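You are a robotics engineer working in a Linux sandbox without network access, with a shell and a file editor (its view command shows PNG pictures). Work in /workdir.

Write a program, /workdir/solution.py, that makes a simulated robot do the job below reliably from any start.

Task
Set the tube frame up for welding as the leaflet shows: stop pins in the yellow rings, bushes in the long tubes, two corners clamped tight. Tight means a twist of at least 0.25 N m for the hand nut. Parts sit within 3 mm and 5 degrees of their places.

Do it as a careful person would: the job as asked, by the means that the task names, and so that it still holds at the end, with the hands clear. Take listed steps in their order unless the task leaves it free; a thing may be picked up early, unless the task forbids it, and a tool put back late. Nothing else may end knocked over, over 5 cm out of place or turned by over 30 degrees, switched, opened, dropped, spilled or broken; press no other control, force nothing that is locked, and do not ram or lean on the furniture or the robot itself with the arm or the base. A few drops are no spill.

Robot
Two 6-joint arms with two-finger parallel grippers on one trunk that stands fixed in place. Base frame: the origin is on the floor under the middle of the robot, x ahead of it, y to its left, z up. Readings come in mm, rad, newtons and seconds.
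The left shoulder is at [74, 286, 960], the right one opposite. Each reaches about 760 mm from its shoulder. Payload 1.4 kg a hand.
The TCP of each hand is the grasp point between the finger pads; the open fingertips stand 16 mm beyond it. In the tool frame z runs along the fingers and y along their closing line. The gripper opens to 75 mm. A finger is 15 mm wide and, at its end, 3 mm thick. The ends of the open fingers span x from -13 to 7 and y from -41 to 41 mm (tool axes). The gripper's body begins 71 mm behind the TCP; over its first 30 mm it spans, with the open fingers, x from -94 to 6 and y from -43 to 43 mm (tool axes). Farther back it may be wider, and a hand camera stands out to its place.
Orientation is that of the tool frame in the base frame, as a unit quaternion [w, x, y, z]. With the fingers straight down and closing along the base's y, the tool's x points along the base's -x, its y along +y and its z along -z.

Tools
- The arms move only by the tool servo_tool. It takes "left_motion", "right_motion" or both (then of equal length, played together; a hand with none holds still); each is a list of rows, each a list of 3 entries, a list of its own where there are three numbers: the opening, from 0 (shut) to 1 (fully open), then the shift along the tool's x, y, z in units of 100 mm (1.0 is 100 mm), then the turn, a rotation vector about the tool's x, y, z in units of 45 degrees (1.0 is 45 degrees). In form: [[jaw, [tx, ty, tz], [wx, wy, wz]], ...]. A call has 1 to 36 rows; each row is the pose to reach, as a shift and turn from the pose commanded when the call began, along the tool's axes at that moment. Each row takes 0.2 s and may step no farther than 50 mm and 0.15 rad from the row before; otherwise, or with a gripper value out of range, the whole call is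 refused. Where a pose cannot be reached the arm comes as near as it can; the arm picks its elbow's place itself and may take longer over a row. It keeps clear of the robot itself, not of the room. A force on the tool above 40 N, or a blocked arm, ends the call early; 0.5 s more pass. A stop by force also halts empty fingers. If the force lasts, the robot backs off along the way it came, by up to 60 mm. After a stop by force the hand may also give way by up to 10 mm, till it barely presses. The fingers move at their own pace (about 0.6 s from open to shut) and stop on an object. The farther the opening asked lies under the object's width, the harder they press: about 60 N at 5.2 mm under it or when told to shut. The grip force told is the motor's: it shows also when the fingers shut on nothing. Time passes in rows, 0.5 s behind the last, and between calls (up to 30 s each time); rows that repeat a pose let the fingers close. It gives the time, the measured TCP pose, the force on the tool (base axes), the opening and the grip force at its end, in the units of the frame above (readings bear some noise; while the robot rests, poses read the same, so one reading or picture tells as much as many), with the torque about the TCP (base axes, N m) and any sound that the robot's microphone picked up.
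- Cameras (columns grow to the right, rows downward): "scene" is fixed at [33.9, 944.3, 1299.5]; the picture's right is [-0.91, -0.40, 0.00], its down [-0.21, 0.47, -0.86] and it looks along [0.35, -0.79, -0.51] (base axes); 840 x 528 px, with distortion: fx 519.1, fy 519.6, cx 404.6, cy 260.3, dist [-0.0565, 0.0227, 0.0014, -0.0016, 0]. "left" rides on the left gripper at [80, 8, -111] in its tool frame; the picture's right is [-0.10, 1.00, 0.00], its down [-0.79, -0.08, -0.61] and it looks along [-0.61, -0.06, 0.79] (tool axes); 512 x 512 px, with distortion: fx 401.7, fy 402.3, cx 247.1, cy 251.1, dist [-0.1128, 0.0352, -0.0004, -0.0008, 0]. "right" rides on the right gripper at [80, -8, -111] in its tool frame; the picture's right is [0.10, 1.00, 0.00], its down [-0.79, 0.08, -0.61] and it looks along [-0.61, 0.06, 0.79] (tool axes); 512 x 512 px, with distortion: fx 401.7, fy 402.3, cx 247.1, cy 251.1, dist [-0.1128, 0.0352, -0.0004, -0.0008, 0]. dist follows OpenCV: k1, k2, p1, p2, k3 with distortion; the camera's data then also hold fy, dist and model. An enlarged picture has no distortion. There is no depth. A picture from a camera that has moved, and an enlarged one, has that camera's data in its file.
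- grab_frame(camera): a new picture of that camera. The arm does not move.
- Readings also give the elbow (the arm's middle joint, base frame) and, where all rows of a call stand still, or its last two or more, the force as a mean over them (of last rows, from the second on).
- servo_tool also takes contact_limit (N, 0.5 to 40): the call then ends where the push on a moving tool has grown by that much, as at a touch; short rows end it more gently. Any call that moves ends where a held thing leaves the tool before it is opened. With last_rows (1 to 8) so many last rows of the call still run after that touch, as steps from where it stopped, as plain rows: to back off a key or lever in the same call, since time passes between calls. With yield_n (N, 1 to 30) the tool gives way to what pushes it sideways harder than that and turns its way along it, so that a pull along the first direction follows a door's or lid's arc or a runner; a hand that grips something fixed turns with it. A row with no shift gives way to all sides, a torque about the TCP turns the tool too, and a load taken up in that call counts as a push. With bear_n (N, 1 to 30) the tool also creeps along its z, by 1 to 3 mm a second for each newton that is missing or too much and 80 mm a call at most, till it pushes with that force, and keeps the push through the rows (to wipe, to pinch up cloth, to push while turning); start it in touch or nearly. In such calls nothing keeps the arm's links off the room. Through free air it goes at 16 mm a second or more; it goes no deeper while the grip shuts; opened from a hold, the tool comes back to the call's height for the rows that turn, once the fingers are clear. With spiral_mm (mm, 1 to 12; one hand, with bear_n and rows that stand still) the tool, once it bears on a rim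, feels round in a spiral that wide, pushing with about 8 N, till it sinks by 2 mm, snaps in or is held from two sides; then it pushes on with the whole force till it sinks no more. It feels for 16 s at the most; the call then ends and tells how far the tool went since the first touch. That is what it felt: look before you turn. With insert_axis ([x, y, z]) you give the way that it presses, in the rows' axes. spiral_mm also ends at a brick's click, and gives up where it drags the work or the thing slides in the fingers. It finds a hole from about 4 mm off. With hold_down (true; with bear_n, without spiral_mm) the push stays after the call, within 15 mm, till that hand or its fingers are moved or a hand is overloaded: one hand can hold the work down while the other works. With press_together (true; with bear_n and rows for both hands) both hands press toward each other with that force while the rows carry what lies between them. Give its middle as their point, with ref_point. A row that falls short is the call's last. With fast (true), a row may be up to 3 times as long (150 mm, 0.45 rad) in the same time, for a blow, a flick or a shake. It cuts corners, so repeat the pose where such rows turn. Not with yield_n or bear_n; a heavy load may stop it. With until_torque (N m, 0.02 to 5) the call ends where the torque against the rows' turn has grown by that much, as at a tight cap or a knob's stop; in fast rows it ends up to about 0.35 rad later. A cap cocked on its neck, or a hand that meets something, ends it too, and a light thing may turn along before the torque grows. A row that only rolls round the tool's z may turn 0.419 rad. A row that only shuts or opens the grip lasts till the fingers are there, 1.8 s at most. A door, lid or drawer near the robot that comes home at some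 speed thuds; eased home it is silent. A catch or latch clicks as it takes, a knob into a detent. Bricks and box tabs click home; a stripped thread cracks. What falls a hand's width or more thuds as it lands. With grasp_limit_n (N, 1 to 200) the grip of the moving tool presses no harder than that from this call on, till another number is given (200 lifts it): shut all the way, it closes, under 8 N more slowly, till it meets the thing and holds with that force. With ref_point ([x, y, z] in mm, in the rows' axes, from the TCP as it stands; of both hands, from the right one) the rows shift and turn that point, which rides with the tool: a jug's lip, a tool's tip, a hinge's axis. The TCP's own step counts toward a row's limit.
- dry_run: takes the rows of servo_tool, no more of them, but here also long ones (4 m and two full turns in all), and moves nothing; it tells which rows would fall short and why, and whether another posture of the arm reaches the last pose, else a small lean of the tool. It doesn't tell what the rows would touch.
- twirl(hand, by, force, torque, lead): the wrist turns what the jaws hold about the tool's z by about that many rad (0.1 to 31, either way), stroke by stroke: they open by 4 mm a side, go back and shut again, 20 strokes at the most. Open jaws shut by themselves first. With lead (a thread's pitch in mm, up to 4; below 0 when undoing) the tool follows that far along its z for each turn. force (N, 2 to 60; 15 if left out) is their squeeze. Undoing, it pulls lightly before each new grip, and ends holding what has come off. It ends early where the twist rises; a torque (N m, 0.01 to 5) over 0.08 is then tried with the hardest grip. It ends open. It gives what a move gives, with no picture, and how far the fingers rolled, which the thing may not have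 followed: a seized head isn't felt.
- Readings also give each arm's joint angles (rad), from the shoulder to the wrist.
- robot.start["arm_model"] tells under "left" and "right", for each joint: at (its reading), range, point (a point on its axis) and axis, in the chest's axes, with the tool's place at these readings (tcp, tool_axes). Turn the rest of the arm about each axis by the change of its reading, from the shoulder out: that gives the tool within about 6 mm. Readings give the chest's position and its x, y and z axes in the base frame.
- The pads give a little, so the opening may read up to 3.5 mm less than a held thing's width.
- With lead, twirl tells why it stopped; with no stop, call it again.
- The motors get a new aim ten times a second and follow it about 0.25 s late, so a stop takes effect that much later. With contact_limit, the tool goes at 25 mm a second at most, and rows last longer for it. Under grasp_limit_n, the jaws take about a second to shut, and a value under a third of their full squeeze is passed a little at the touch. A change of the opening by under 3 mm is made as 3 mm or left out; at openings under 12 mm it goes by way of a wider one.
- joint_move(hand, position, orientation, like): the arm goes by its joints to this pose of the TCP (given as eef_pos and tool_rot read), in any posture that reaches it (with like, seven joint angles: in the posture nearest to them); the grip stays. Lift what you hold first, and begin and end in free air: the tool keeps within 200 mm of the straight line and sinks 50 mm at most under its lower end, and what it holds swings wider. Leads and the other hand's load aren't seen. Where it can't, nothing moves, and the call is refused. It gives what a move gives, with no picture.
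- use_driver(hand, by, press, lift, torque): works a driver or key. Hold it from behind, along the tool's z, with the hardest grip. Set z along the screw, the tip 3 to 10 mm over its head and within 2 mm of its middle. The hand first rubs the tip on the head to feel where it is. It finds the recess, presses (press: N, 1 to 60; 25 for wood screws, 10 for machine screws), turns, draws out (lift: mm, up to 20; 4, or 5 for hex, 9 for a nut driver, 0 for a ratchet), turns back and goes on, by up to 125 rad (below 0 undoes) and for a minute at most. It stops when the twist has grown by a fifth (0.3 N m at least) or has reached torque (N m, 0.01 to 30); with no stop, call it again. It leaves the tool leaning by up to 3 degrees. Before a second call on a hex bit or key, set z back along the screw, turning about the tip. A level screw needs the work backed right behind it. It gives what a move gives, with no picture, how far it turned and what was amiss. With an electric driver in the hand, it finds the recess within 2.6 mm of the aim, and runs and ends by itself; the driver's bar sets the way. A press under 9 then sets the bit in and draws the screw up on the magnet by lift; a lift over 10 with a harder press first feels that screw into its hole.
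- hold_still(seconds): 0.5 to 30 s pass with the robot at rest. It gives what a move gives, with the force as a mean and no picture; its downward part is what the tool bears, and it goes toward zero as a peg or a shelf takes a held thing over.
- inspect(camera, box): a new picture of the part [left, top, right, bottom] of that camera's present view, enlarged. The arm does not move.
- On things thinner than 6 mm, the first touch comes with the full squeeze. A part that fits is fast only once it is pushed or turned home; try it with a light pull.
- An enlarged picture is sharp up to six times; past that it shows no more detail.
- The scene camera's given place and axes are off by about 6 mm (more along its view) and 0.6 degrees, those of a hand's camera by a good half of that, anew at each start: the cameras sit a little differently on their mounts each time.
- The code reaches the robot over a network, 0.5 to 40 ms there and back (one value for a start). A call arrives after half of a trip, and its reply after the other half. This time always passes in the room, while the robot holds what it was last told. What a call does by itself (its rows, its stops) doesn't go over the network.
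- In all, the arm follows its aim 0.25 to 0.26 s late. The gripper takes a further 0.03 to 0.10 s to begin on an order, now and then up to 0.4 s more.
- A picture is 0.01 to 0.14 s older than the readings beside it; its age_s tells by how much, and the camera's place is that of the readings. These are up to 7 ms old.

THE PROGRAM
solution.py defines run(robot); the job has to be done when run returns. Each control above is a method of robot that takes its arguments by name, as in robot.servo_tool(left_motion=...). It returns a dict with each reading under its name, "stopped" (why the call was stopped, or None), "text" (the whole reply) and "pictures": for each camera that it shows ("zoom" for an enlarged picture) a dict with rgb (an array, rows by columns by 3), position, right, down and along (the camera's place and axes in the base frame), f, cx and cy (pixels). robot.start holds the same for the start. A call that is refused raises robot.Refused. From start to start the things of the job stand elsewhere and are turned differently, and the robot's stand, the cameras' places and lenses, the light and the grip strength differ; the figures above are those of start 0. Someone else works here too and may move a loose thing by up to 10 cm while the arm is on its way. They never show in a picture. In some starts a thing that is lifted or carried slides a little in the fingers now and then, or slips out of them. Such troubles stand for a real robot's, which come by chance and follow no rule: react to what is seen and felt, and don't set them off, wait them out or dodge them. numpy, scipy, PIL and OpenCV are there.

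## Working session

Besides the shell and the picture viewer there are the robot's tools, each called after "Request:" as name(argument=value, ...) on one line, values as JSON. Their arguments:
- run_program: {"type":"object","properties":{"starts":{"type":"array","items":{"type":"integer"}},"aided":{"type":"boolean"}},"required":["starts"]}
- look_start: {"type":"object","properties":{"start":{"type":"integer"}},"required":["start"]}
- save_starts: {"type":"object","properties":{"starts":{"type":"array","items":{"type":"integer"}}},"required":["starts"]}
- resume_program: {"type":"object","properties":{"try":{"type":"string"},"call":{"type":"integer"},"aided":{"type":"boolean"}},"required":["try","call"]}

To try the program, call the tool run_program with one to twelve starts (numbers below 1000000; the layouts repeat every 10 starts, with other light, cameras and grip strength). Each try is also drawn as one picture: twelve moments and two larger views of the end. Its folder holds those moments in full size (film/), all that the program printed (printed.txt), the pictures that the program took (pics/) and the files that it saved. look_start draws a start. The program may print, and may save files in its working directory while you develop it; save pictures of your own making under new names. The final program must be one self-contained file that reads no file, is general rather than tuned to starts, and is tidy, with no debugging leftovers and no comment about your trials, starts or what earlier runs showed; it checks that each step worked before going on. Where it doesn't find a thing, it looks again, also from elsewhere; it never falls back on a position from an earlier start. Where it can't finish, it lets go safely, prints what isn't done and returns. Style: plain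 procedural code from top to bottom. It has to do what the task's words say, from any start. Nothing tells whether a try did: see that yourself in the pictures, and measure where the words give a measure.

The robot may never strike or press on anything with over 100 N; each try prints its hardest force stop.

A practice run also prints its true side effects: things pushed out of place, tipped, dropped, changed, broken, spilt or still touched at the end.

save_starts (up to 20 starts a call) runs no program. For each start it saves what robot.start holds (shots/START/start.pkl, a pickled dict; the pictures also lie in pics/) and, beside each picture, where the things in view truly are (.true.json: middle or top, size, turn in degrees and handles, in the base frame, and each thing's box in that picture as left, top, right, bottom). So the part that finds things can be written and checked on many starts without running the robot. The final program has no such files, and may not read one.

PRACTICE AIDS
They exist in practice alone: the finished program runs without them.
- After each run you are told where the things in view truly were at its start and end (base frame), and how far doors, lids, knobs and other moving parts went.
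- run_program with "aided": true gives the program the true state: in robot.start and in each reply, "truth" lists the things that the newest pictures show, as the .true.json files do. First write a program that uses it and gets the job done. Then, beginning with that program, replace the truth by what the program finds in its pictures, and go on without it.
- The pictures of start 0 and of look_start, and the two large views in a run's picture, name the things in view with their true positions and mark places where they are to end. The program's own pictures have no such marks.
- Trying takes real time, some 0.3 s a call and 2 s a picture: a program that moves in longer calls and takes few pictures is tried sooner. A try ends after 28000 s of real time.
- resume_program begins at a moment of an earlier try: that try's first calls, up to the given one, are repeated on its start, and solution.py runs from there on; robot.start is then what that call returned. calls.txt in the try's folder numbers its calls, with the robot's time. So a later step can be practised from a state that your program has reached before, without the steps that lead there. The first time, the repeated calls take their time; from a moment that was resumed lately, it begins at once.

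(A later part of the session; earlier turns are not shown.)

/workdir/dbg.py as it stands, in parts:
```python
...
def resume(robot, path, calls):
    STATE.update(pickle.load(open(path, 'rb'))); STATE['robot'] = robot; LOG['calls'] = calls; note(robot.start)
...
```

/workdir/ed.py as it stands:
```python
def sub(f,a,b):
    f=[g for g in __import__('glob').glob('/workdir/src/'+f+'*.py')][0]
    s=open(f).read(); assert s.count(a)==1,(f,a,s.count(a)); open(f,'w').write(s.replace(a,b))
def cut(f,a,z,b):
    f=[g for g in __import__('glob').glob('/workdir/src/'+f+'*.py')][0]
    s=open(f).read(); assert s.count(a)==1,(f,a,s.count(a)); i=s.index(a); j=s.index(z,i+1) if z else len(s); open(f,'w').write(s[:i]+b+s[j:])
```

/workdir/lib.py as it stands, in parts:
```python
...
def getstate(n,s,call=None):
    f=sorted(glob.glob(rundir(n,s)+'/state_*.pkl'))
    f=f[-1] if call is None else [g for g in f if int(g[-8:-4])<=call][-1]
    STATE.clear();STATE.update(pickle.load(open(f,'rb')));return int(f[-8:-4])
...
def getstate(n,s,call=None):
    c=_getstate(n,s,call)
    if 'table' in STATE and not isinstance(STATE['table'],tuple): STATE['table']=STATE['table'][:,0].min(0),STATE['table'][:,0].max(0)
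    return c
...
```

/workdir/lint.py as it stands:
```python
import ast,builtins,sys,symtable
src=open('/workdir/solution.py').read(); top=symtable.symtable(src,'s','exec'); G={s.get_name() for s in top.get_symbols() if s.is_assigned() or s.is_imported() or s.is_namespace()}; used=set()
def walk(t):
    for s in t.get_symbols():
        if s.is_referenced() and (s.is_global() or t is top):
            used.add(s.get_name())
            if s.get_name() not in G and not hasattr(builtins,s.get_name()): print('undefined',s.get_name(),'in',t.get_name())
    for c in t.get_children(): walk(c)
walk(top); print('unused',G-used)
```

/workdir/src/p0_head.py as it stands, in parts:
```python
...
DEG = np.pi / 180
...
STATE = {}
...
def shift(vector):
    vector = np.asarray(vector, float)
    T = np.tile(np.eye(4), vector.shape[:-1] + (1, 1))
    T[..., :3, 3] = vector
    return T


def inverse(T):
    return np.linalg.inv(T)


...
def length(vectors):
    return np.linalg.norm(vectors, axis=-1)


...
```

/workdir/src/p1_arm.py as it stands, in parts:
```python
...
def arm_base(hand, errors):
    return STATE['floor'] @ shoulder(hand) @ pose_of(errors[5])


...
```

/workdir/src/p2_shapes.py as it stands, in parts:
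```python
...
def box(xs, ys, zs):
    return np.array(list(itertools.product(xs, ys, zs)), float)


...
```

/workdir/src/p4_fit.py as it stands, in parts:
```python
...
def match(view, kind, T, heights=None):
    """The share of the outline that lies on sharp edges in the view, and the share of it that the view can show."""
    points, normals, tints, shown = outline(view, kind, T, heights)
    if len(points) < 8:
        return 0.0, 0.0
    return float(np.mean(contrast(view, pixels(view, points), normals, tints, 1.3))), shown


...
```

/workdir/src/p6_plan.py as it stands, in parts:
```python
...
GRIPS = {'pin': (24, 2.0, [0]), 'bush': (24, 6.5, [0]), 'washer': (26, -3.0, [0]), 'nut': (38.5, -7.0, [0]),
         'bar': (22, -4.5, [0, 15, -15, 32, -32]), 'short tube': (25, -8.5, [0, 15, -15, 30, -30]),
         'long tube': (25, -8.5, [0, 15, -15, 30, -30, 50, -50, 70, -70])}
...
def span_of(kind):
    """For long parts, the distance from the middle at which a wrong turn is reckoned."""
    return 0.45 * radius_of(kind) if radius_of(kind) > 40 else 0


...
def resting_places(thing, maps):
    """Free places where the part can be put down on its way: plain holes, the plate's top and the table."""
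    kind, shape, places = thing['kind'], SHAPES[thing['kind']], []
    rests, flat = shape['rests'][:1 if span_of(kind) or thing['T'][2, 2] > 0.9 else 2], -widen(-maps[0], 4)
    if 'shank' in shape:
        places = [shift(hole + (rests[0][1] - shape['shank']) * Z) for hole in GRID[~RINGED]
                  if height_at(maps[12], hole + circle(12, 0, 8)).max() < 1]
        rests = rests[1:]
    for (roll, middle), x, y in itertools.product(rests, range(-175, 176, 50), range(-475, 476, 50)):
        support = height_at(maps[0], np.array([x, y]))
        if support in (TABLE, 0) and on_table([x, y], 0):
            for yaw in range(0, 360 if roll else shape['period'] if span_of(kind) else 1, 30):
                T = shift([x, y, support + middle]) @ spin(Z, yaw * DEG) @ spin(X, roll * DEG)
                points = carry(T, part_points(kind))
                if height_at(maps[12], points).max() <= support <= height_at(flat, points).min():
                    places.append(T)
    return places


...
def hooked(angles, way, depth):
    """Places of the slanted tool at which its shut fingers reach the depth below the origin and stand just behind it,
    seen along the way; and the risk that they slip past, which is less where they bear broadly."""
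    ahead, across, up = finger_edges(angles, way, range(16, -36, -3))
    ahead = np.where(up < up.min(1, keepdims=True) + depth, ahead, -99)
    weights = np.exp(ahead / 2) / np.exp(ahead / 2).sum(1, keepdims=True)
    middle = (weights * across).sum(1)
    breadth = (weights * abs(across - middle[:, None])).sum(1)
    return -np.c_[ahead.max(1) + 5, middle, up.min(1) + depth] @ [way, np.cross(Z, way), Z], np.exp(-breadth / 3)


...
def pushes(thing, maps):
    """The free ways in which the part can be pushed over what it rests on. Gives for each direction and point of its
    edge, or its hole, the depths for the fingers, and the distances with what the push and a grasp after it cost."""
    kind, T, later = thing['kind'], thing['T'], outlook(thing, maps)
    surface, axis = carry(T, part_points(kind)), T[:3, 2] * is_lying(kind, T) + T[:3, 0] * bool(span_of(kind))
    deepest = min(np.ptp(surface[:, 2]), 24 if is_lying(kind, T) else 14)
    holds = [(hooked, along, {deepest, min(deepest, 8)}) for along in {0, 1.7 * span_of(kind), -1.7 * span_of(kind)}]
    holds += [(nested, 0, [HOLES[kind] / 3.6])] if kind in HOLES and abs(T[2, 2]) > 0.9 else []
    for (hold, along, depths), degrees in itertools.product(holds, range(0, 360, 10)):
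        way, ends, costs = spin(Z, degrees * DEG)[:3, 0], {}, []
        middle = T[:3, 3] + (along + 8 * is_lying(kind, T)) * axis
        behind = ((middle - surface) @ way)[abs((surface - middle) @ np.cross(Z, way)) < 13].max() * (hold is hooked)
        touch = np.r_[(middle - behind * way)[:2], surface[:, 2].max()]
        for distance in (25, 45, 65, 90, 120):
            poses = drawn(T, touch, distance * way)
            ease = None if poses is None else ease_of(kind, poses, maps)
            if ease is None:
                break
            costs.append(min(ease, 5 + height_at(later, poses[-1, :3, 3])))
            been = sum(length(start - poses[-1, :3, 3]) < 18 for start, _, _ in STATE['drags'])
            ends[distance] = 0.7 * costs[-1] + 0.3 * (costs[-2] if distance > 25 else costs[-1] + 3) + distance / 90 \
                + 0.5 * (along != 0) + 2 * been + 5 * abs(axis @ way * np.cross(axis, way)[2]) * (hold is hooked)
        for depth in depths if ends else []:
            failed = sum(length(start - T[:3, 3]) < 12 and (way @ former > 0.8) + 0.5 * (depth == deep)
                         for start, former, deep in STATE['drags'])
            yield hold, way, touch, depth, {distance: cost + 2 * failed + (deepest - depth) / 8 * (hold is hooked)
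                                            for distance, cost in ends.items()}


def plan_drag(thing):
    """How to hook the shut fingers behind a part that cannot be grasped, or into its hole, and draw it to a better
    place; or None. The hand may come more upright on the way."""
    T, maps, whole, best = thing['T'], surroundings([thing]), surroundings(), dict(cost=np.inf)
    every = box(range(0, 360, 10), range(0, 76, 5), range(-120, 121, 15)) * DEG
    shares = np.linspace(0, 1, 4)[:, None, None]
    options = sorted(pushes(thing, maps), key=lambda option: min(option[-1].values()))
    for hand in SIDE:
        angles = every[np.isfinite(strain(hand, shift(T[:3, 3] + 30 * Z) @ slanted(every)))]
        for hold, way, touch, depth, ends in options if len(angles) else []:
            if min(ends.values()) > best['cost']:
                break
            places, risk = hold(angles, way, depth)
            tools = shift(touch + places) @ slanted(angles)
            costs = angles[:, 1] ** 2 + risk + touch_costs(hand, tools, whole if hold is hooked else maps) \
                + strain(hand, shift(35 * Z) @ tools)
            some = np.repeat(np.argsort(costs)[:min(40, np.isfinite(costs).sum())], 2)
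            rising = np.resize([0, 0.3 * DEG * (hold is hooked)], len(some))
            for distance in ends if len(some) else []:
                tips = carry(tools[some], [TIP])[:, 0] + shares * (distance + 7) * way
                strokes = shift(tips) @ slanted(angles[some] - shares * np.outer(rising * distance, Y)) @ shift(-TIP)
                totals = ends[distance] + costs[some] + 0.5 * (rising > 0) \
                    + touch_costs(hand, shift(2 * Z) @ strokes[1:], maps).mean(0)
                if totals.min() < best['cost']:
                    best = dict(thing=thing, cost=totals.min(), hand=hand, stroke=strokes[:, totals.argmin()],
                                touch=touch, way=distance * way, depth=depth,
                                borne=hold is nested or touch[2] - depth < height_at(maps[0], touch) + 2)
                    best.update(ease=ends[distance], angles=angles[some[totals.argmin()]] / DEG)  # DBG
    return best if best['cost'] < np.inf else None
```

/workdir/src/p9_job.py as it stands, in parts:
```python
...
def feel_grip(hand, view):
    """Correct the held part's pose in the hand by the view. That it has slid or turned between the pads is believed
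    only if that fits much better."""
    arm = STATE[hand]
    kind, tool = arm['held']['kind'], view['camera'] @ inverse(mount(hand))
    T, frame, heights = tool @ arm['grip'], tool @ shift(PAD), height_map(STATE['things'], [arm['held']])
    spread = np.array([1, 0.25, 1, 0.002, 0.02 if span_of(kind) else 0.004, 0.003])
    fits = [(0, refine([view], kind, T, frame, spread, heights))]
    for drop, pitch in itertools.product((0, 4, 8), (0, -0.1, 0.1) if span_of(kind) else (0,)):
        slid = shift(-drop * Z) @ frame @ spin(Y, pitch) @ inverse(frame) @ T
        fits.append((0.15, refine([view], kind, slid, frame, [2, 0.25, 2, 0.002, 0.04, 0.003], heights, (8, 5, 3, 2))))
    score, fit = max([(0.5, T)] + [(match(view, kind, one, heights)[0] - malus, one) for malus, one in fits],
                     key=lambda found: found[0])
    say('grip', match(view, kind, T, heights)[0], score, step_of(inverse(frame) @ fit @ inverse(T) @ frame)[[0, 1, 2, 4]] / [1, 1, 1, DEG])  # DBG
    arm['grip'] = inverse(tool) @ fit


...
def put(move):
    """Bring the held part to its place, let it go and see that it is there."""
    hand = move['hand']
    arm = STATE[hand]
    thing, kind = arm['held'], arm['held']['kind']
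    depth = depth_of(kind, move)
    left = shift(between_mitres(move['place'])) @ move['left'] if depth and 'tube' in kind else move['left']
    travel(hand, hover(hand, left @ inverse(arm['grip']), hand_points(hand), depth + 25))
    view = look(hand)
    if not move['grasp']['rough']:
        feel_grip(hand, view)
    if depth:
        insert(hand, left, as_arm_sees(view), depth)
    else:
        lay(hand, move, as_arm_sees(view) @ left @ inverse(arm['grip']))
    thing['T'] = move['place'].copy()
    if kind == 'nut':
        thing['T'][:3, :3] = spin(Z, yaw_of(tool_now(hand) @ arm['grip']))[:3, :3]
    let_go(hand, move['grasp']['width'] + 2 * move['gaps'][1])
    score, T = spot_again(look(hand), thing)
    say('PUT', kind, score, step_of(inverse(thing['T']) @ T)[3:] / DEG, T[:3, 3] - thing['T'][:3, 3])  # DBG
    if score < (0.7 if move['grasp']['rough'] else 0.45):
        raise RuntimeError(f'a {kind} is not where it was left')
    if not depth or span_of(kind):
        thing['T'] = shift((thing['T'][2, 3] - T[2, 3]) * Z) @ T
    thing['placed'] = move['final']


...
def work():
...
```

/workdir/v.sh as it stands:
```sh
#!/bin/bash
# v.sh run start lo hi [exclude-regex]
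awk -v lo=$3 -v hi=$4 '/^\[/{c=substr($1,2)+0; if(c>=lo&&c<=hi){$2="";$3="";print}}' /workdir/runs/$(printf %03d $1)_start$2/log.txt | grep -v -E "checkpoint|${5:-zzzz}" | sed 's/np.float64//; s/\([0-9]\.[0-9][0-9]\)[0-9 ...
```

```bash
cd /workdir; python3 - <<'E'
from ed import *
sub('p6','''    if 'shank' in shape:
        places = [shift(hole''','''    if thing['T'][2, 2] < -0.9:
        rests = [rests[0], (90, GRIPS[kind][0] / 2)]
    if 'shank' in shape:
        places = [shift(hole''')
sub('p6','''    breadth = (weights * abs(across - middle[:, None])).sum(1)
    return -np.c_[ahead.max(1) + 5, middle, up.min(1) + depth] @ [way, np.cross(Z, way), Z], np.exp(-breadth / 3)''',
'''    breadth, gap = (weights * abs(across - middle[:, None])).sum(1), min(5, depth - 2)
    places = -np.c_[ahead.max(1) + gap, middle, up.min(1) + depth] @ [way, np.cross(Z, way), Z]
    return places, np.exp(-breadth / 3) + (5 - gap) / 2''')
sub('p6','''    holds = [(hooked, along, {deepest, min(deepest, 8)}) for along in {0, 1.7 * span_of(kind), -1.7 * span_of(kind)}]
''','''    depths = {deepest, min(deepest, 8), 3 if np.ptp(surface[:, 2]) < 15 else 8}
    holds = [(hooked, along, depths) for along in {0, 1.7 * span_of(kind), -1.7 * span_of(kind)}]
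''')
sub('p6','''    every = box(range(0, 360, 10), range(0, 76, 5), range(-120, 121, 15)) * DEG''','''    every = box(range(0, 360, 10), np.r_[0:55:5, 55:73:2.5], range(-120, 121, 15)) * DEG''')
sub('p6','''borne=hold is nested or touch[2]''','''borne=depth < 5 or touch[2]''')
E
cat > t100.py <<'E'
from lib import *
for n,s,c in ((26,82,733),(23,62,788),(24,72,680),(26,82,754),(26,82,772)):
    getstate(n,s,c);w=[t for t in STATE['things'] if t['kind']=='washer' and not t['placed']][0]
    base=arm_base('right',STATE['right']['errors'])[:3,3];t0=time.time()
    p=plan_drag(w)
    print(s,c,w['T'][:3,3],'dist %.0f'%length((w['T'][:3,3]-base)[:2]),'drags',len(STATE['drags']),p and (p['hand'],round(p['cost'],1),round(p['ease'],1),p['depth'],p['way'],p['angles'],'end dist %.0f'%length((w['T'][:3,3]+p['way']-base)[:2])),'%.0fs'%(time.time()-t0))
E
python3 t100.py; grep -h DRAG runs/026_start82/log.txt runs/023_start62/log.txt runs/024_start72/log.txt | cut -c1-190
```

```text
82 733 [ 263.25 -405.35  -29.5 ] dist 724 drags 0 ('right', np.float64(8.0), np.float64(3.4), 3, array([-77.94, -45.  ,   0.  ]), array([340. ,  62.5,  75. ]), 'end dist 652') 3s
62 788 [ 262.7  -404.37  -29.5 ] dist 723 drags 0 ('right', np.float64(7.9), np.float64(3.4), 3, array([-84.57,  30.78,   0.  ]), array([ 10. ,  62.5, -75. ]), 'end dist 637') 3s
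72 680 [ 265.12 -404.97  -29.5 ] dist 726 drags 0 ('right', np.float64(8.3), np.float64(3.5), 3, array([-88.63, -15.63,   0.  ]), array([340. ,  62.5,  75. ]), 'end dist 639') 3s
82 754 [ 257.2  -460.62  -29.5 ] dist 724 drags 1 ('right', np.float64(7.6), np.float64(3.0), 3, array([-84.57, -30.78,   0.  ]), array([340. ,  62.5,  75. ]), 'end dist 647') 3s
82 772 [ 258.33 -527.98  -29.5 ] dist 739 drags 2 ('right', np.float64(22.4), np.float64(15.4), 3, array([-32.5 ,  56.29,   0.  ]), array([330. ,  62.5,  90. ]), 'end dist 695') 3s
[266 442s 41:19] DRAG pin [ 251.81 -454.43  -22.  ] [-0.19 -0.98 -0.  ] right 11.88 8.55 8 [-77.94 -45.     0.  ] [340.  65.  75.]
[285 484s 42:14]   DRAGGED [ 203.03 -483.78  -22.    -10.76   -0.19   -0.98   -0.  ] [ 173.87 -499.43  -22.    -10.93   -0.19   -0.98   -0.  ]
[285 484s 42:17] DRAG pin [ 203.03 -483.78  -22.  ] [-0.19 -0.98 -0.  ] right 7.41 6.57 8 [-25.   0.   0.] [  0.  50. -90.]
[302 516s 42:54]   DRAGGED [ 188.06 -480.68  -22.     -9.05   -0.16   -0.99   -0.  ] [ 178.03 -483.78  -22.    -10.76   -0.19   -0.98   -0.  ]
[733 1149s 56:12] DRAG washer [ 263.25 -405.35  -29.5 ] [-0. -0.  1.] right 20.58 18.33 8.1 [-11.29 -64.01   0.  ] [  0.  60. -90.]
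[754 1190s 56:44]   DRAGGED [ 257.2  -460.62  -29.5    -0.     -0.      0.      1.  ] [ 251.97 -469.37  -29.5    -0.     -0.     -0.      1.  ]
[754 1190s 56:47] DRAG washer [ 257.2  -460.62  -29.5 ] [-0.  0.  1.] right 20.4 16.56 8.1 [-30.78 -84.57   0.  ] [  0.  60. -60.]
[772 1230s 57:23]   DRAGGED [ 258.33 -527.98  -29.5    -0.     -0.     -0.      1.  ] [ 226.42 -545.19  -29.5    -0.     -0.      0.      1.  ]
[772 1230s 57:25] DRAG washer [ 258.33 -527.98  -29.5 ] [-0. -0.  1.] right 24.85 22.1 8.1 [ -0. -25.   0.] [  0.  60. -90.]
[790 1266s 57:57]   DRAGGED [ 259.08 -547.17  -29.5     0.     -0.     -0.      1.  ] [ 258.33 -552.98  -29.5    -0.     -0.     -0.      1.  ]
[269 444s 05:41] DRAG pin [ 251.5  -453.93  -22.  ] [-0.21 -0.98 -0.  ] right 11.83 8.56 8 [-77.94 -45.     0.  ] [340.  65.  75.]
[290 487s 06:26]   DRAGGED [ 200.72 -486.02  -22.     -9.31   -0.16   -0.99   -0.  ] [ 173.56 -498.93  -22.    -11.88   -0.21   -0.98   -0.  ]
[290 487s 06:28] DRAG pin [ 200.72 -486.02  -22.  ] [-0.16 -0.99 -0.  ] right 6.46 5.61 8 [-24.62   4.34   0.  ] [350.  50. -90.]
[323 552s 07:36]   DRAGGED [ 186.89 -482.93  -22.    -10.52   -0.18   -0.98   -0.  ] [ 176.1  -481.68  -22.     -9.31   -0.16   -0.99   -0.  ]
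[788 1255s 21:08] DRAG washer [ 262.7  -404.37  -29.5 ] [-0. -0.  1.] right 20.38 18.23 8.1 [-11.29 -64.01   0.  ] [  0.  60. -90.]
[812 1298s 22:11]   DRAGGED [ 258.32 -462.09  -29.5     0.     -0.     -0.      1.  ] [ 251.41 -468.39  -29.5    -0.     -0.     -0.      1.  ]
[812 1298s 22:14] DRAG washer [ 258.32 -462.09  -29.5 ] [-0. -0.  1.] right 13.14 6.31 2.89 [-57.85 -68.94   0.  ] [ 10.  60. -60.]
[831 1336s 23:18]   DRAGGED [ 199.4  -532.24  -29.5    -0.     -0.     -0.      1.  ] [ 200.47 -531.04  -29.5     0.     -0.     -0.      1.  ]
[255 436s 09:46] DRAG pin [ 254.86 -454.58  -22.  ] [-0.19 -0.98 -0.  ] right 13.92 8.96 8 [-112.76  -41.04    0.  ] [330.  65.  75.]
[275 476s 10:29]   DRAGGED [ 172.79 -477.12  -22.    -39.09   -0.63   -0.78    0.  ] [ 142.1  -495.62  -22.    -11.15   -0.19   -0.98   -0.  ]
[275 476s 10:45] DRAG pin [ 172.79 -477.12  -22.  ] [-0.63 -0.78  0.  ] right 4.31 2.98 24 [-57.85 -68.94   0.  ] [340.  40.  60.]
[291 513s 11:25]   DRAGGED [ 119.46 -537.94  -22.    -41.96   -0.67   -0.74    0.  ] [ 114.94 -546.07  -22.    -39.09   -0.63   -0.78    0.  ]
[680 1098s 24:39] DRAG washer [ 265.12 -404.97  -29.5 ] [-0.  0.  1.] right 21.11 18.12 8.1 [-7.81 44.32  0.  ] [ 10.  60. -75.]
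[700 1136s 25:15]   DRAGGED [ 256.46 -359.73  -29.5     0.     -0.     -0.      1.  ] [ 257.3  -360.66  -29.5    -0.     -0.      0.      1.  ]
[700 1136s 25:18] DRAG washer [ 256.46 -359.73  -29.5 ] [-0. -0.  1.] right 7.02 2.82 8.1 [-77.94 -45.     0.  ] [340.  60.  75.]
[738 1208s 26:36]   DRAGGED [ 195.94 -402.67  -29.5    -0.     -0.      0.      1.  ] [ 178.51 -404.73  -29.5     0.     -0.     -0.      1.  ]
```

```bash
cd /workdir; cat e4.py; ls runs/026_start88/state_05* runs/026_start82/state_073*; python3 - <<'E'
from ed import *
sub('p9','''    """Correct the held part's pose in the hand by the view. That it has slid or turned between the pads is believed
    only if that fits much better."""''','''    """Correct the held part's pose in the hand by the view, and give how well it then fits. That it has slid or
    turned between the pads is believed only if that fits much better."""''')
sub('p9','''    score, fit = max([(0.5, T)] + [(match(view, kind, one, heights)[0] - malus, one) for malus, one in fits],
                     key=lambda found: found[0])
''','''    score, fit = max([(match(view, kind, one, heights)[0] - malus, one) for malus, one in fits],
                     key=lambda found: found[0])
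''')
sub('p9','''    arm['grip'] = inverse(tool) @ fit
''','''    if score > 0.5:
        arm['grip'] = inverse(tool) @ fit
    return score
''')
E
grep -n "feel_grip" src/*.py; cat build.py
```

```text
from ed import *
cut('p6', 'def hooked(', 'def touch_costs(', '''def finger_edges(angles, way, sections):
    """For each turn of the tool, how far points on its shut fingers lie along the way, to the left of it and up."""
    edges = [box(np.linspace(back, 7, 4), (-thick, thick), (z,)) for z in sections for back, thick in [finger_section(z)]]
    return np.moveaxis(carry(slanted(angles), np.vstack(edges)) @ np.c_[way, np.cross(Z, way), Z], -1, 0)


def hooked(angles, way, depth):
    """Places of the slanted tool at which its shut fingers reach the depth below the origin and stand just behind it,
    seen along the way; and the risk that they slip past, which is less where they bear broadly."""
    ahead, across, up = finger_edges(angles, way, range(16, -36, -3))
    ahead = np.where(up < up.min(1, keepdims=True) + depth, ahead, -99)
    weights = np.exp(ahead / 2) / np.exp(ahead / 2).sum(1, keepdims=True)
    middle = (weights * across).sum(1)
    breadth = (weights * abs(across - middle[:, None])).sum(1)
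    return -np.c_[ahead.max(1) + 5, middle, up.min(1) + depth] @ [way, np.cross(Z, way), Z], np.exp(-breadth / 3)


def nested(angles, way, depth):
    """Like hooked, for fingers in a hole round the origin that is 3.6 times as wide as they reach into it. The risk
    is that of a shallow hold and of riding up its rim."""
    *flat, up = finger_edges(angles, way, np.arange(16, 6, -0.7))
    below = up.min(1, keepdims=True) + depth - up
    flat = np.where(below > 0, flat, np.nan)
    middle = (np.nanmax(flat, 2) + np.nanmin(flat, 2)) / 2
    fits = np.nanmax(np.hypot(*(flat - middle[..., None])), 1) < 1.8 * depth - 0.7
    ramp = (np.nanmax(flat[0], 1) - np.where(below > 0.7 * depth, flat[0], -99).max(1)) / depth
    return -np.c_[middle.T, up.min(1) + depth] @ [way, np.cross(Z, way), Z], np.where(fits, 2 * ramp + 25 / depth ** 2, np.inf)


''')
cut('p6', 'def pushes(', None, '''def pushes(thing, maps):
    """The free ways in which the part can be pushed over what it rests on. Gives for each direction and point of its
    edge, or its hole, the depths for the fingers, and the distances with what the push and a grasp after it cost."""
    kind, T, later = thing['kind'], thing['T'], outlook(thing, maps)
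    surface, axis = carry(T, part_points(kind)), T[:3, 2] * is_lying(kind, T) + T[:3, 0] * bool(span_of(kind))
    deepest = min(np.ptp(surface[:, 2]), 24 if is_lying(kind, T) else 14)
    holds = [(hooked, along, {deepest, min(deepest, 8)}) for along in {0, 1.7 * span_of(kind), -1.7 * span_of(kind)}]
    holds += [(nested, 0, [HOLES[kind] / 3.6])] if kind in HOLES and abs(T[2, 2]) > 0.9 else []
    for (hold, along, depths), degrees in itertools.product(holds, range(0, 360, 10)):
        way, ends, costs = spin(Z, degrees * DEG)[:3, 0], {}, []
        middle = T[:3, 3] + (along + 8 * is_lying(kind, T)) * axis
        behind = ((middle - surface) @ way)[abs((surface - middle) @ np.cross(Z, way)) < 13].max() * (hold is hooked)
        touch = np.r_[(middle - behind * way)[:2], surface[:, 2].max()]
        for distance in (25, 45, 65, 90, 120):
            poses = drawn(T, touch, distance * way)
            ease = None if poses is None else ease_of(kind, poses, maps)
            if ease is None:
                break
            costs.append(min(ease, 5 + height_at(later, poses[-1, :3, 3])))
            been = sum(length(start - poses[-1, :3, 3]) < 18 for start, _, _ in STATE['drags'])
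            ends[distance] = 0.7 * costs[-1] + 0.3 * (costs[-2] if distance > 25 else costs[-1] + 3) + distance / 90 \\
                + 0.5 * (along != 0) + 2 * been + 5 * abs(axis @ way * np.cross(axis, way)[2]) * (hold is hooked)
        for depth in depths if ends else []:
            failed = sum(length(start - T[:3, 3]) < 12 and (way @ former > 0.8) + 0.5 * (depth == deep)
                         for start, former, deep in STATE['drags'])
            yield hold, way, touch, depth, {distance: cost + 2 * failed + (deepest - depth) / 8 * (hold is hooked)
                                            for distance, cost in ends.items()}


def plan_drag(thing):
    """How to hook the shut fingers behind a part that cannot be grasped, or into its hole, and draw it to a better
    place; or None. The hand may come more upright on the way."""
    T, maps, whole, best = thing['T'], surroundings([thing]), surroundings(), dict(cost=np.inf)
    every = box(range(0, 360, 10), range(0, 76, 5), range(-120, 121, 15)) * DEG
    shares = np.linspace(0, 1, 4)[:, None, None]
    options = sorted(pushes(thing, maps), key=lambda option: min(option[-1].values()))
    for hand in SIDE:
        angles = every[np.isfinite(strain(hand, shift(T[:3, 3] + 30 * Z) @ slanted(every)))]
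        for hold, way, touch, depth, ends in options if len(angles) else []:
            if min(ends.values()) > best['cost']:
                break
            places, risk = hold(angles, way, depth)
            tools = shift(touch + places) @ slanted(angles)
            costs = angles[:, 1] ** 2 + risk + touch_costs(hand, tools, whole if hold is hooked else maps) \\
                + strain(hand, shift(35 * Z) @ tools)
            some = np.repeat(np.argsort(costs)[:min(40, np.isfinite(costs).sum())], 2)
            rising = np.resize([0, 0.3 * DEG * (hold is hooked)], len(some))
            for distance in ends if len(some) else []:
                tips = carry(tools[some], [TIP])[:, 0] + shares * (distance + 7) * way
                strokes = shift(tips) @ slanted(angles[some] - shares * np.outer(rising * distance, Y)) @ shift(-TIP)
                totals = ends[distance] + costs[some] + 0.5 * (rising > 0) \\
                    + touch_costs(hand, shift(2 * Z) @ strokes[1:], maps).mean(0)
                if totals.min() < best['cost']:
                    best = dict(thing=thing, cost=totals.min(), hand=hand, stroke=strokes[:, totals.argmin()], touch=touch,
                                way=distance * way, depth=depth,
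                                borne=hold is nested or touch[2] - depth < height_at(maps[0], touch) + 2)
                    best.update(ease=ends[distance], angles=angles[some[totals.argmin()]] / DEG)  # DBG
    return best if best['cost'] < np.inf else None
''')
sub('p6', "PAD, TIP = 10 * Z, 14 * Z", "HOLES = {'washer': 10.4, 'bar': 11.2, 'long tube': 16}\nPAD, TIP = 10 * Z, 14 * Z")
sub('p9', '''    down, forward = -(0.9 + weight / 2) * Z, weight / 2 * unit(plan['way'])
''', '''    down = -(0.9 + weight / 2 if plan['borne'] else 0.3) * Z
    forward = (0.6 * weight + 0.4 * length(down)) * unit(plan['way'])
''')
sub('p9', '''    end = drawn(thing['T'], plan['touch'], plan['way'])[-1]
''', '''    end = drawn(thing['T'], plan['touch'], plan['way'])[-1]
    STATE['drags'].append((thing['T'][:3, 3], unit(plan['way']), plan['depth']))
''')
sub('p9', '''        STATE['setbacks'] = 0 if move['final'] else STATE['setbacks']
''', '''        if move['final']:
            STATE.update(setbacks=0, drags=[])
''')
runs/026_start82/state_0733.pkl
runs/026_start88/state_0516.pkl
runs/026_start88/state_0535.pkl
runs/026_start88/state_0549.pkl
runs/026_start88/state_0570.pkl
runs/026_start88/state_0587.pkl
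src/p9_job.py:110:def feel_grip(hand, view):
src/p9_job.py:217:        feel_grip(hand, view)
src/p9_job.py:279:        feel_grip(hand, view)
import sys,glob
s=''.join(open(f).read() for f in sorted(glob.glob('/workdir/src/p*.py')))
if sys.argv[1:]==['final']: s=''.join(l for l in s.splitlines(True) if not l.rstrip().endswith('# DBG'))
else:
    s+=open('/workdir/dbg.py').read()
    for f in sys.argv[1:]: s+=open(f).read()
open('/workdir/solution.py','w').write(s);compile(s,'solution.py','exec');print(len(s.splitlines()),'lines')
```

```bash
cd /workdir; python3 - <<'E'
from ed import *
sub('p9','''    if not move['grasp']['rough']:
        feel_grip(hand, view)
''','''    if not move['grasp']['rough'] and feel_grip(hand, view) < 0.2 - 0.05 * STATE['setbacks'] and move['final']:
        raise RuntimeError(f'a {kind} has turned in the fingers')
''')
E
grep -l "resume(" *.py old/*.py 2>/dev/null; cat > tail_resume.py <<'E'

def _run(robot):
    resume(robot, STATEFILE, CALLS)
    count = len([t for t in STATE['things'] if t['placed']])
    global next_step
    real = next_step
    next_step = lambda: len([t for t in STATE['things'] if t['placed']]) < count + MORE and real()
    work()
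E
echo "STATEFILE, CALLS, MORE = '/workdir/runs/026_start82/state_0733.pkl', 733, 1" > tail_args.py; python3 build.py tail_resume.py tail_args.py; sed -n 728,736p runs/026_start82/calls.txt | cut -c1-150
```

```text
dbg.py
solution.py
2434 lines
728 1143.6 s servo_tool
729 1145.3 s servo_tool
730 1146.5 s servo_tool
731 1148.5 s servo_tool
732 1149.2 s servo_tool
733 1149.2 s grab_frame
734 1155.7 s servo_tool
735 1155.8 s grab_frame
736 1157.5 s servo_tool
```

Request:
resume_program(try="026_start82", call=733)

```text
start 82: the program ran to its end; ended at 1264 s after 76 calls; force stops 0; side effects: none; picture: runs/027_start82/film.png
truly, at the start (base frame, mm): stop pin middle [509.0, -140.0, 760.0], turned 172.0 degrees; stop pin middle [340.0, -217.0, 760.0], turned 169.0 degrees; stop pin middle [490.0, -321.0, 760.0], turned -172.0 degrees; stop pin middle [441.0, -304.0, 760.0], turned 7.0 degrees; stop pin middle [481.0, -388.0, 760.0], turned 37.0 degrees; stop pin middle [700.0, -324.0, 760.0], turned 19.0 degrees; stop pin middle [782.0, -404.0, 752.0], turned -12.0 degrees; stop pin middle [464.0, -218.0, 760.0], turned 141.0 degrees; long tube middle [589.0, 330.0, 752.0], turned 179.0 degrees; long tube middle [506.0, 276.0, 752.0], turned -5.0 degrees; short tube middle [658.0, 474.0, 752.0], turned -177.0 degrees; short tube middle [431.0, 433.0, 752.0], turned 34.0 degrees; bronze bush middle [537.0, -367.0, 759.0], turned 8.0 degrees; clamp bar middle [571.0, -502.0, 747.0], turned -80.0 degrees; thick washer middle [473.0, -447.0, 744.0], turned 20.0 degrees; bronze bush middle [520.0, -275.0, 759.0], turned -34.0 degrees
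truly, at the end (base frame, mm): stop pin middle [430.0, -50.0, 775.0], turned 50.0 degrees; stop pin middle [580.0, -100.0, 775.0], turned -53.0 degrees; stop pin middle [430.0, 150.0, 775.0], turned 117.0 degrees; stop pin middle [630.0, -50.0, 775.0], turned 137.0 degrees; stop pin middle [630.0, 150.0, 775.0], turned 101.0 degrees; stop pin middle [480.0, -100.0, 775.0], turned 31.0 degrees; long tube middle [606.0, 49.0, 786.0], turned 90.0 degrees; long tube middle [454.0, 49.0, 786.0], turned -90.0 degrees; short tube middle [530.0, 174.0, 786.0], turned -180.0 degrees; short tube middle [529.0, -75.0, 786.0], turned 0.0 degrees; bronze bush middle [606.0, 49.0, 794.0], turned 127.0 degrees; clamp bar middle [480.0, 150.0, 806.0], turned 45.0 degrees; thick washer middle [580.0, -50.0, 817.0], turned -25.0 degrees; bronze bush middle [454.0, 49.0, 794.0], turned -174.0 degrees; clamp bar middle [580.0, -50.0, 806.0], turned 44.0 degrees; hand nut middle [336.0, 22.0, 755.0], turned 95.0 degrees
```

```bash
cd /workdir; ./v.sh 27 82 733 900 'settled|sight ' 170; echo "STATEFILE, CALLS, MORE = '/workdir/runs/026_start88/state_0535.pkl', 535, 1" > tail_args.py; python3 build.py tail_resume.py tail_args.py
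```

```text
[733 DRAG washer [ 263.25 -405.35 -29.5 ] [-0. -0. 1.] right 7.97 3.41 3 [-77.94 -45. 0. ] [340. 62.5 75. ]
[736 seen washer 0.92 [-0. -0. -0.] [-0.13 0.6 -0.54]
[737 trim [-0.37 -0.06 0. -0. ] [-0.07 0.91 -0.74 -0.26 -0.09 -0.19]
[738 touch [-0.2 0.64 0.36 -0.31 0.74 -0.08] [-0.07 0.7 -0.47 0.03 0.1 -0.15]
[740 drawn [3.29 1.61 0.79] [-0.16 -0.12 0.04 0.39 0.01 -0.06]
[750 REVIEWED 3 {'washer': 0} [('washer', (0.95), array([ 205., -438., -30.]), array([-0., -0., 1.]))]
[750 DRAGGED [ 205.41 -438.32 -29.5 -0. -0. -0. 1. ] [ 185.31 -450.35 -29.5 -0. -0. -0. 1. ]
[750 MOVE washer [ 205.41 -438.32 -29.5 ] [-50. 100.] right 4.5 [50/0>50/0 gaps [8, 8]]
[752 seen washer 0.91 [ 0. -0. 0.] [ 0.97 -1.76 -0.02]
[753 trim [-2.45 0.06 -0.16 0. ] [-0.19 0.34 1.09 -0.57 -0.43 -0.18]
[754 trim [ 1.64 -1.12 1.84 -0. ] [-0.11 0.41 0.47 -0.33 -0.03 -0.17]
[755 trim [ 1.09 -0.67 1.1 -0. ] [-0.12 0.41 0.38 -0.54 0.2 -0.11]
[756 trim [-0.92 0.1 0. 0. ] [-0.1 0.02 1.36 -0.96 0.17 -0.11]
[757 closed 24.2 [ 0.91 -0.35 -0.66 0.18 0.08 -0.36]
[761 grip 0.63 0.95 [ 1.15 -0.08 0.24 -0.06]
[763 trim [ 2.36 -0.02 -2.62 -0. ] [ 0.05 0.9 -0.69 -0.16 0.22 0.39]
[764 trim [1.26 1.71 0. 0. ] [ 0.13 0.74 -0.01 -0.59 0.63 0.4 ]
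[765 trim [1.09 1.96 0. 0. ] [ 0.13 0.73 -0.01 -0.89 0.5 0.37]
[766 trim [-0.56 1.62 0. 0. ] [ 0.23 0.76 -0.16 -0.52 0.05 0.31]
[767 trim [ 1.35 -0.14 0. -0. ] [ 0.11 0.73 -0.16 -0.66 -0.22 0.35]
[768 trim [ 1.46 -0.27 0. -0. ] [ 0.13 0.72 -0.16 -0.77 0.28 0.36]
[769 trim [ 1.29 -0.03 0. 0. ] [ 0.11 0.71 -0.16 -0.9 0.34 0.23]
[771 dip [0.48 0.65 5. ] [ 3.44 0.64 0.81 -0.09 -1.71 0.34] [ 0.1 1.08 -0.33 0.58 0.4 0.22]
[772 pushed [ 7.67 -0.13 21.97 -0.02 -3.38 0.48] [0.14 1.38 0.25 0.54 0.32 0.19]
[773 grip 0.88 0.87 [ 0.14 -0.27 -0.25 -0.05]
[773 MISS 0 [5.88 5.34] 1.0 news [-0.37 -0.39 1. ]
[776 trim [3.57 2.41 0. 0. ] [ 0.05 0.79 -0.9 0.15 0.33 0.22]
[777 trim [2.3 2.14 0. 0. ] [ 0.02 0.63 -0.87 -0.51 0.14 0.21]
[778 trim [-1.01 2.19 0. 0. ] [ 0.2 0.63 -0.75 -0.34 0.28 0.1 ]
[779 trim [0.66 0.44 0. 0. ] [ 0.12 0.62 -0.72 -0.54 -0.16 0.08]
[780 trim [ 0.68 -0.28 0. 0. ] [ 0.11 0.55 -0.61 -0.6 -0.04 0.19]
[781 trim [ 0.44 -0.16 0. 0. ] [ 0.14 0.55 -0.54 -0.66 0.23 0.11]
[782 dip [1.34 0.41 6.25] [ 2.81 1.75 0.27 -0.26 -0.75 0.44] [ 0.06 1.19 -0.54 0.27 0.19 0.08]
[783 pushed [ 7.12 1.85 21.53 -0.24 -2.29 0.46] [0.05 1.43 0.29 0.3 0.1 0.1 ]
[784 grip 0.83 0.86 [ 0.49 -0.13 -0.59 -0.15]
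[784 MISS 1 [3.52 5.98] 1.15 news [-0.23 -0.25 0.5 ]
[787 trim [3.76 0.7 0. 0. ] [ 0.01 0.92 -1.38 0.78 0.09 0.1 ]
[788 trim [1.06 0.22 0. 0. ] [ 0.05 0.65 -0.8 -0.27 0.43 0.1 ]
[789 trim [ 0.51 -0.02 0. 0. ] [ 0.01 0.64 -0.72 -0.32 0.24 0.1 ]
[790 dip [1.31 0.37 6.81] [ 1.97 -0.44 -0.5 0.42 -0.42 0.42] [ 0.06 1.31 -0.8 0.48 0.3 0.11]
[791 pushed [ 6.47 -0.04 20.79 0.34 -2.02 0.5 ] [0.05 1.54 0.05 0.56 0.29 0.09]
[792 grip 0.84 0.87 [ 0.43 -0.19 -0.74 -0.21]
[792 MISS 2 [5.09 4.87] 0.88 news [ 0.01 0.02 -0.09]
[794 trim [-1.68 1.53 -2.07 0. ] [ 0.13 -0.95 -0.67 0.44 0.2 0.09]
[795 trim [ 1.97 -0.2 0. 0. ] [-0.05 -0.95 -0.35 -0.23 -0.45 0.09]
[796 trim [0.4 1.3 0. 0. ] [ 0.09 -0.94 -0.36 -0.44 0.39 0.11]
[797 trim [ 0.52 -0.28 -0.08 0. ] [ 0.05 -0.88 -0.53 -0.02 -0. 0.21]
[798 dip [1.67 0.54 8.08] [-0.93 0.11 -0.48 -0.04 0.1 0.51] [ 0.1 1.53 -0.86 0.09 0.13 0.09]
[799 pushed [-0.54 0.11 20.11 0.12 -0.06 0.62] [ 0.07 1.63 0.73 -1.65 -0. -0.01]
[800 PLUMB [-3.82 -1.27 15.66 0.09 0.59 0.69] [0.1 1.5 0.17 3.65 0.03 0.13]
[801 pushed [-3.17 -0.26 -0.1 0.06 0.3 0.64] [ 0.03 0.98 0.07 -0.2 -0.01 0.1 ]
[804 PUT washer 0.84 [ 0. -0. -0.] [-1.46 -1.48 0.41]
[809 memory 279 cpu 8.78 real 1137.54
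2434 lines
```

Request:
resume_program(try="026_start88", call=535)

```text
start 88: the program ran to its end; ended at 948 s after 52 calls; force stops 0; side effects: none; picture: runs/028_start88/film.png
truly, at the start (base frame, mm): stop pin middle [372.0, -256.0, 760.0], turned -11.0 degrees; stop pin middle [425.0, -102.0, 760.0], turned -160.0 degrees; stop pin middle [314.0, -175.0, 760.0], turned -16.0 degrees; stop pin middle [447.0, -381.0, 760.0], turned -17.0 degrees; stop pin middle [403.0, -302.0, 760.0], turned -80.0 degrees; stop pin middle [301.0, -341.0, 760.0], turned -153.0 degrees; stop pin middle [514.0, -281.0, 760.0], turned -29.0 degrees; stop pin middle [697.0, -244.0, 760.0], turned -164.0 degrees; long tube middle [599.0, 395.0, 752.0], turned -179.0 degrees; long tube middle [400.0, 322.0, 752.0], turned 172.0 degrees; short tube middle [547.0, 581.0, 752.0], turned -53.0 degrees; short tube middle [374.0, 471.0, 752.0], turned 0.0 degrees; bronze bush middle [753.0, -398.0, 759.0], turned -97.0 degrees; clamp bar middle [473.0, -197.0, 747.0], turned -87.0 degrees; thick washer middle [318.0, -386.0, 744.0], turned 25.0 degrees; bronze bush middle [428.0, -217.0, 759.0], turned 9.0 degrees
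truly, at the end (base frame, mm): stop pin middle [380.0, 200.0, 775.0], turned 99.0 degrees; stop pin middle [430.0, -50.0, 775.0], turned 109.0 degrees; stop pin middle [380.0, 0.0, 775.0], turned -146.0 degrees; stop pin middle [430.0, 250.0, 775.0], turned -77.0 degrees; stop pin middle [580.0, 0.0, 775.0], turned -170.0 degrees; stop pin middle [580.0, 200.0, 775.0], turned -54.0 degrees; stop pin middle [530.0, -50.0, 775.0], turned -29.0 degrees; stop pin middle [530.0, 250.0, 775.0], turned -170.0 degrees; long tube middle [405.0, 99.0, 786.0], turned -90.0 degrees; long tube middle [556.0, 100.0, 786.0], turned 90.0 degrees; short tube middle [482.0, 226.0, 786.0], turned -180.0 degrees; short tube middle [479.0, -25.0, 786.0], turned 0.0 degrees; bronze bush middle [556.0, 100.0, 794.0], turned 34.0 degrees; clamp bar middle [473.0, -197.0, 747.0], turned -87.0 degrees; thick washer middle [318.0, -386.0, 744.0], turned 25.0 degrees; bronze bush middle [405.0, 99.0, 794.0], turned 29.0 degrees
```

```bash
cd /workdir; ./v.sh 28 88 535 900 'settled|sight |trim' 170
```

```text
[535 MOVE bush [ 204.16 -510.15 -15. ] [ -75. -475.] right 9.1 [50/0>-40/0 gaps [8, 5]]
[538 seen bush 0.94 [-0. 0. 0.] [ 0.28 0.15 -0.89]
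[542 closed 22.6 [ 1.03 -1.19 -2.05 -0.03 -0.75 -0.5 ]
[547 grip 0.84 0.87 [-0.71 0.39 0.72 0.01]
[556 dip [ 0.84 -2.02 2.88] [-0.03 0.76 -2.85 0.15 -0.47 0.48] [ 0.23 1.43 -0.06 0.14 0.58 0.24]
[559 PUT bush 0.94 [-0. -1.3 0. ] [-0.8 4.25 -1.82]
[559 MOVE bush [ -75.8 -470.75 -22. ] [75.54 -0.49] right 3.3 [-39/0>50/0 gaps [5, 8]]
[562 seen bush 0.87 [-0. -0.32 0. ] [ 0.88 -2.26 -0.46]
[567 closed 22.7 [ 0.12 0.64 -0.28 0.02 -0.79 -0.74]
[571 grip 0.43 0.59 [ 0.85 0.35 3.04 -8.73]
[577 dip [1.6 1.06 7.48] [ 2.05 -0.38 -2.62 -0.48 -0.1 -4.83] [ 0.25 0.92 -0.55 -0.03 -0.02 0.11]
[578 pushed [ 2.97 0.67 10.13 -0.46 -0.52 -5. ] [ 0.13 0.44 0.81 -1.14 -0.19 0.19]
[579 pushed [ 2.97 0.73 6.93 -0.35 -0.56 -5.01] [ 0.1 1.18 0.69 -2. -0.33 0.16]
[580 pushed [ 4.22 1.18 4.7 -0.37 -1.24 -4.87] [ 0.07 1.41 1.11 -1.99 -0.42 0.08]
[583 PUT bush 0.99 [0. 0. 0.] [ 2.22 1.18 -0.95]
[587 memory 166 cpu 9.08 real 884.03
```

```bash
cd /workdir; cp -r src old/src_029; python3 build.py; python3 lint.py
```

```text
2425 lines
unused {'_', 'resume'}
```

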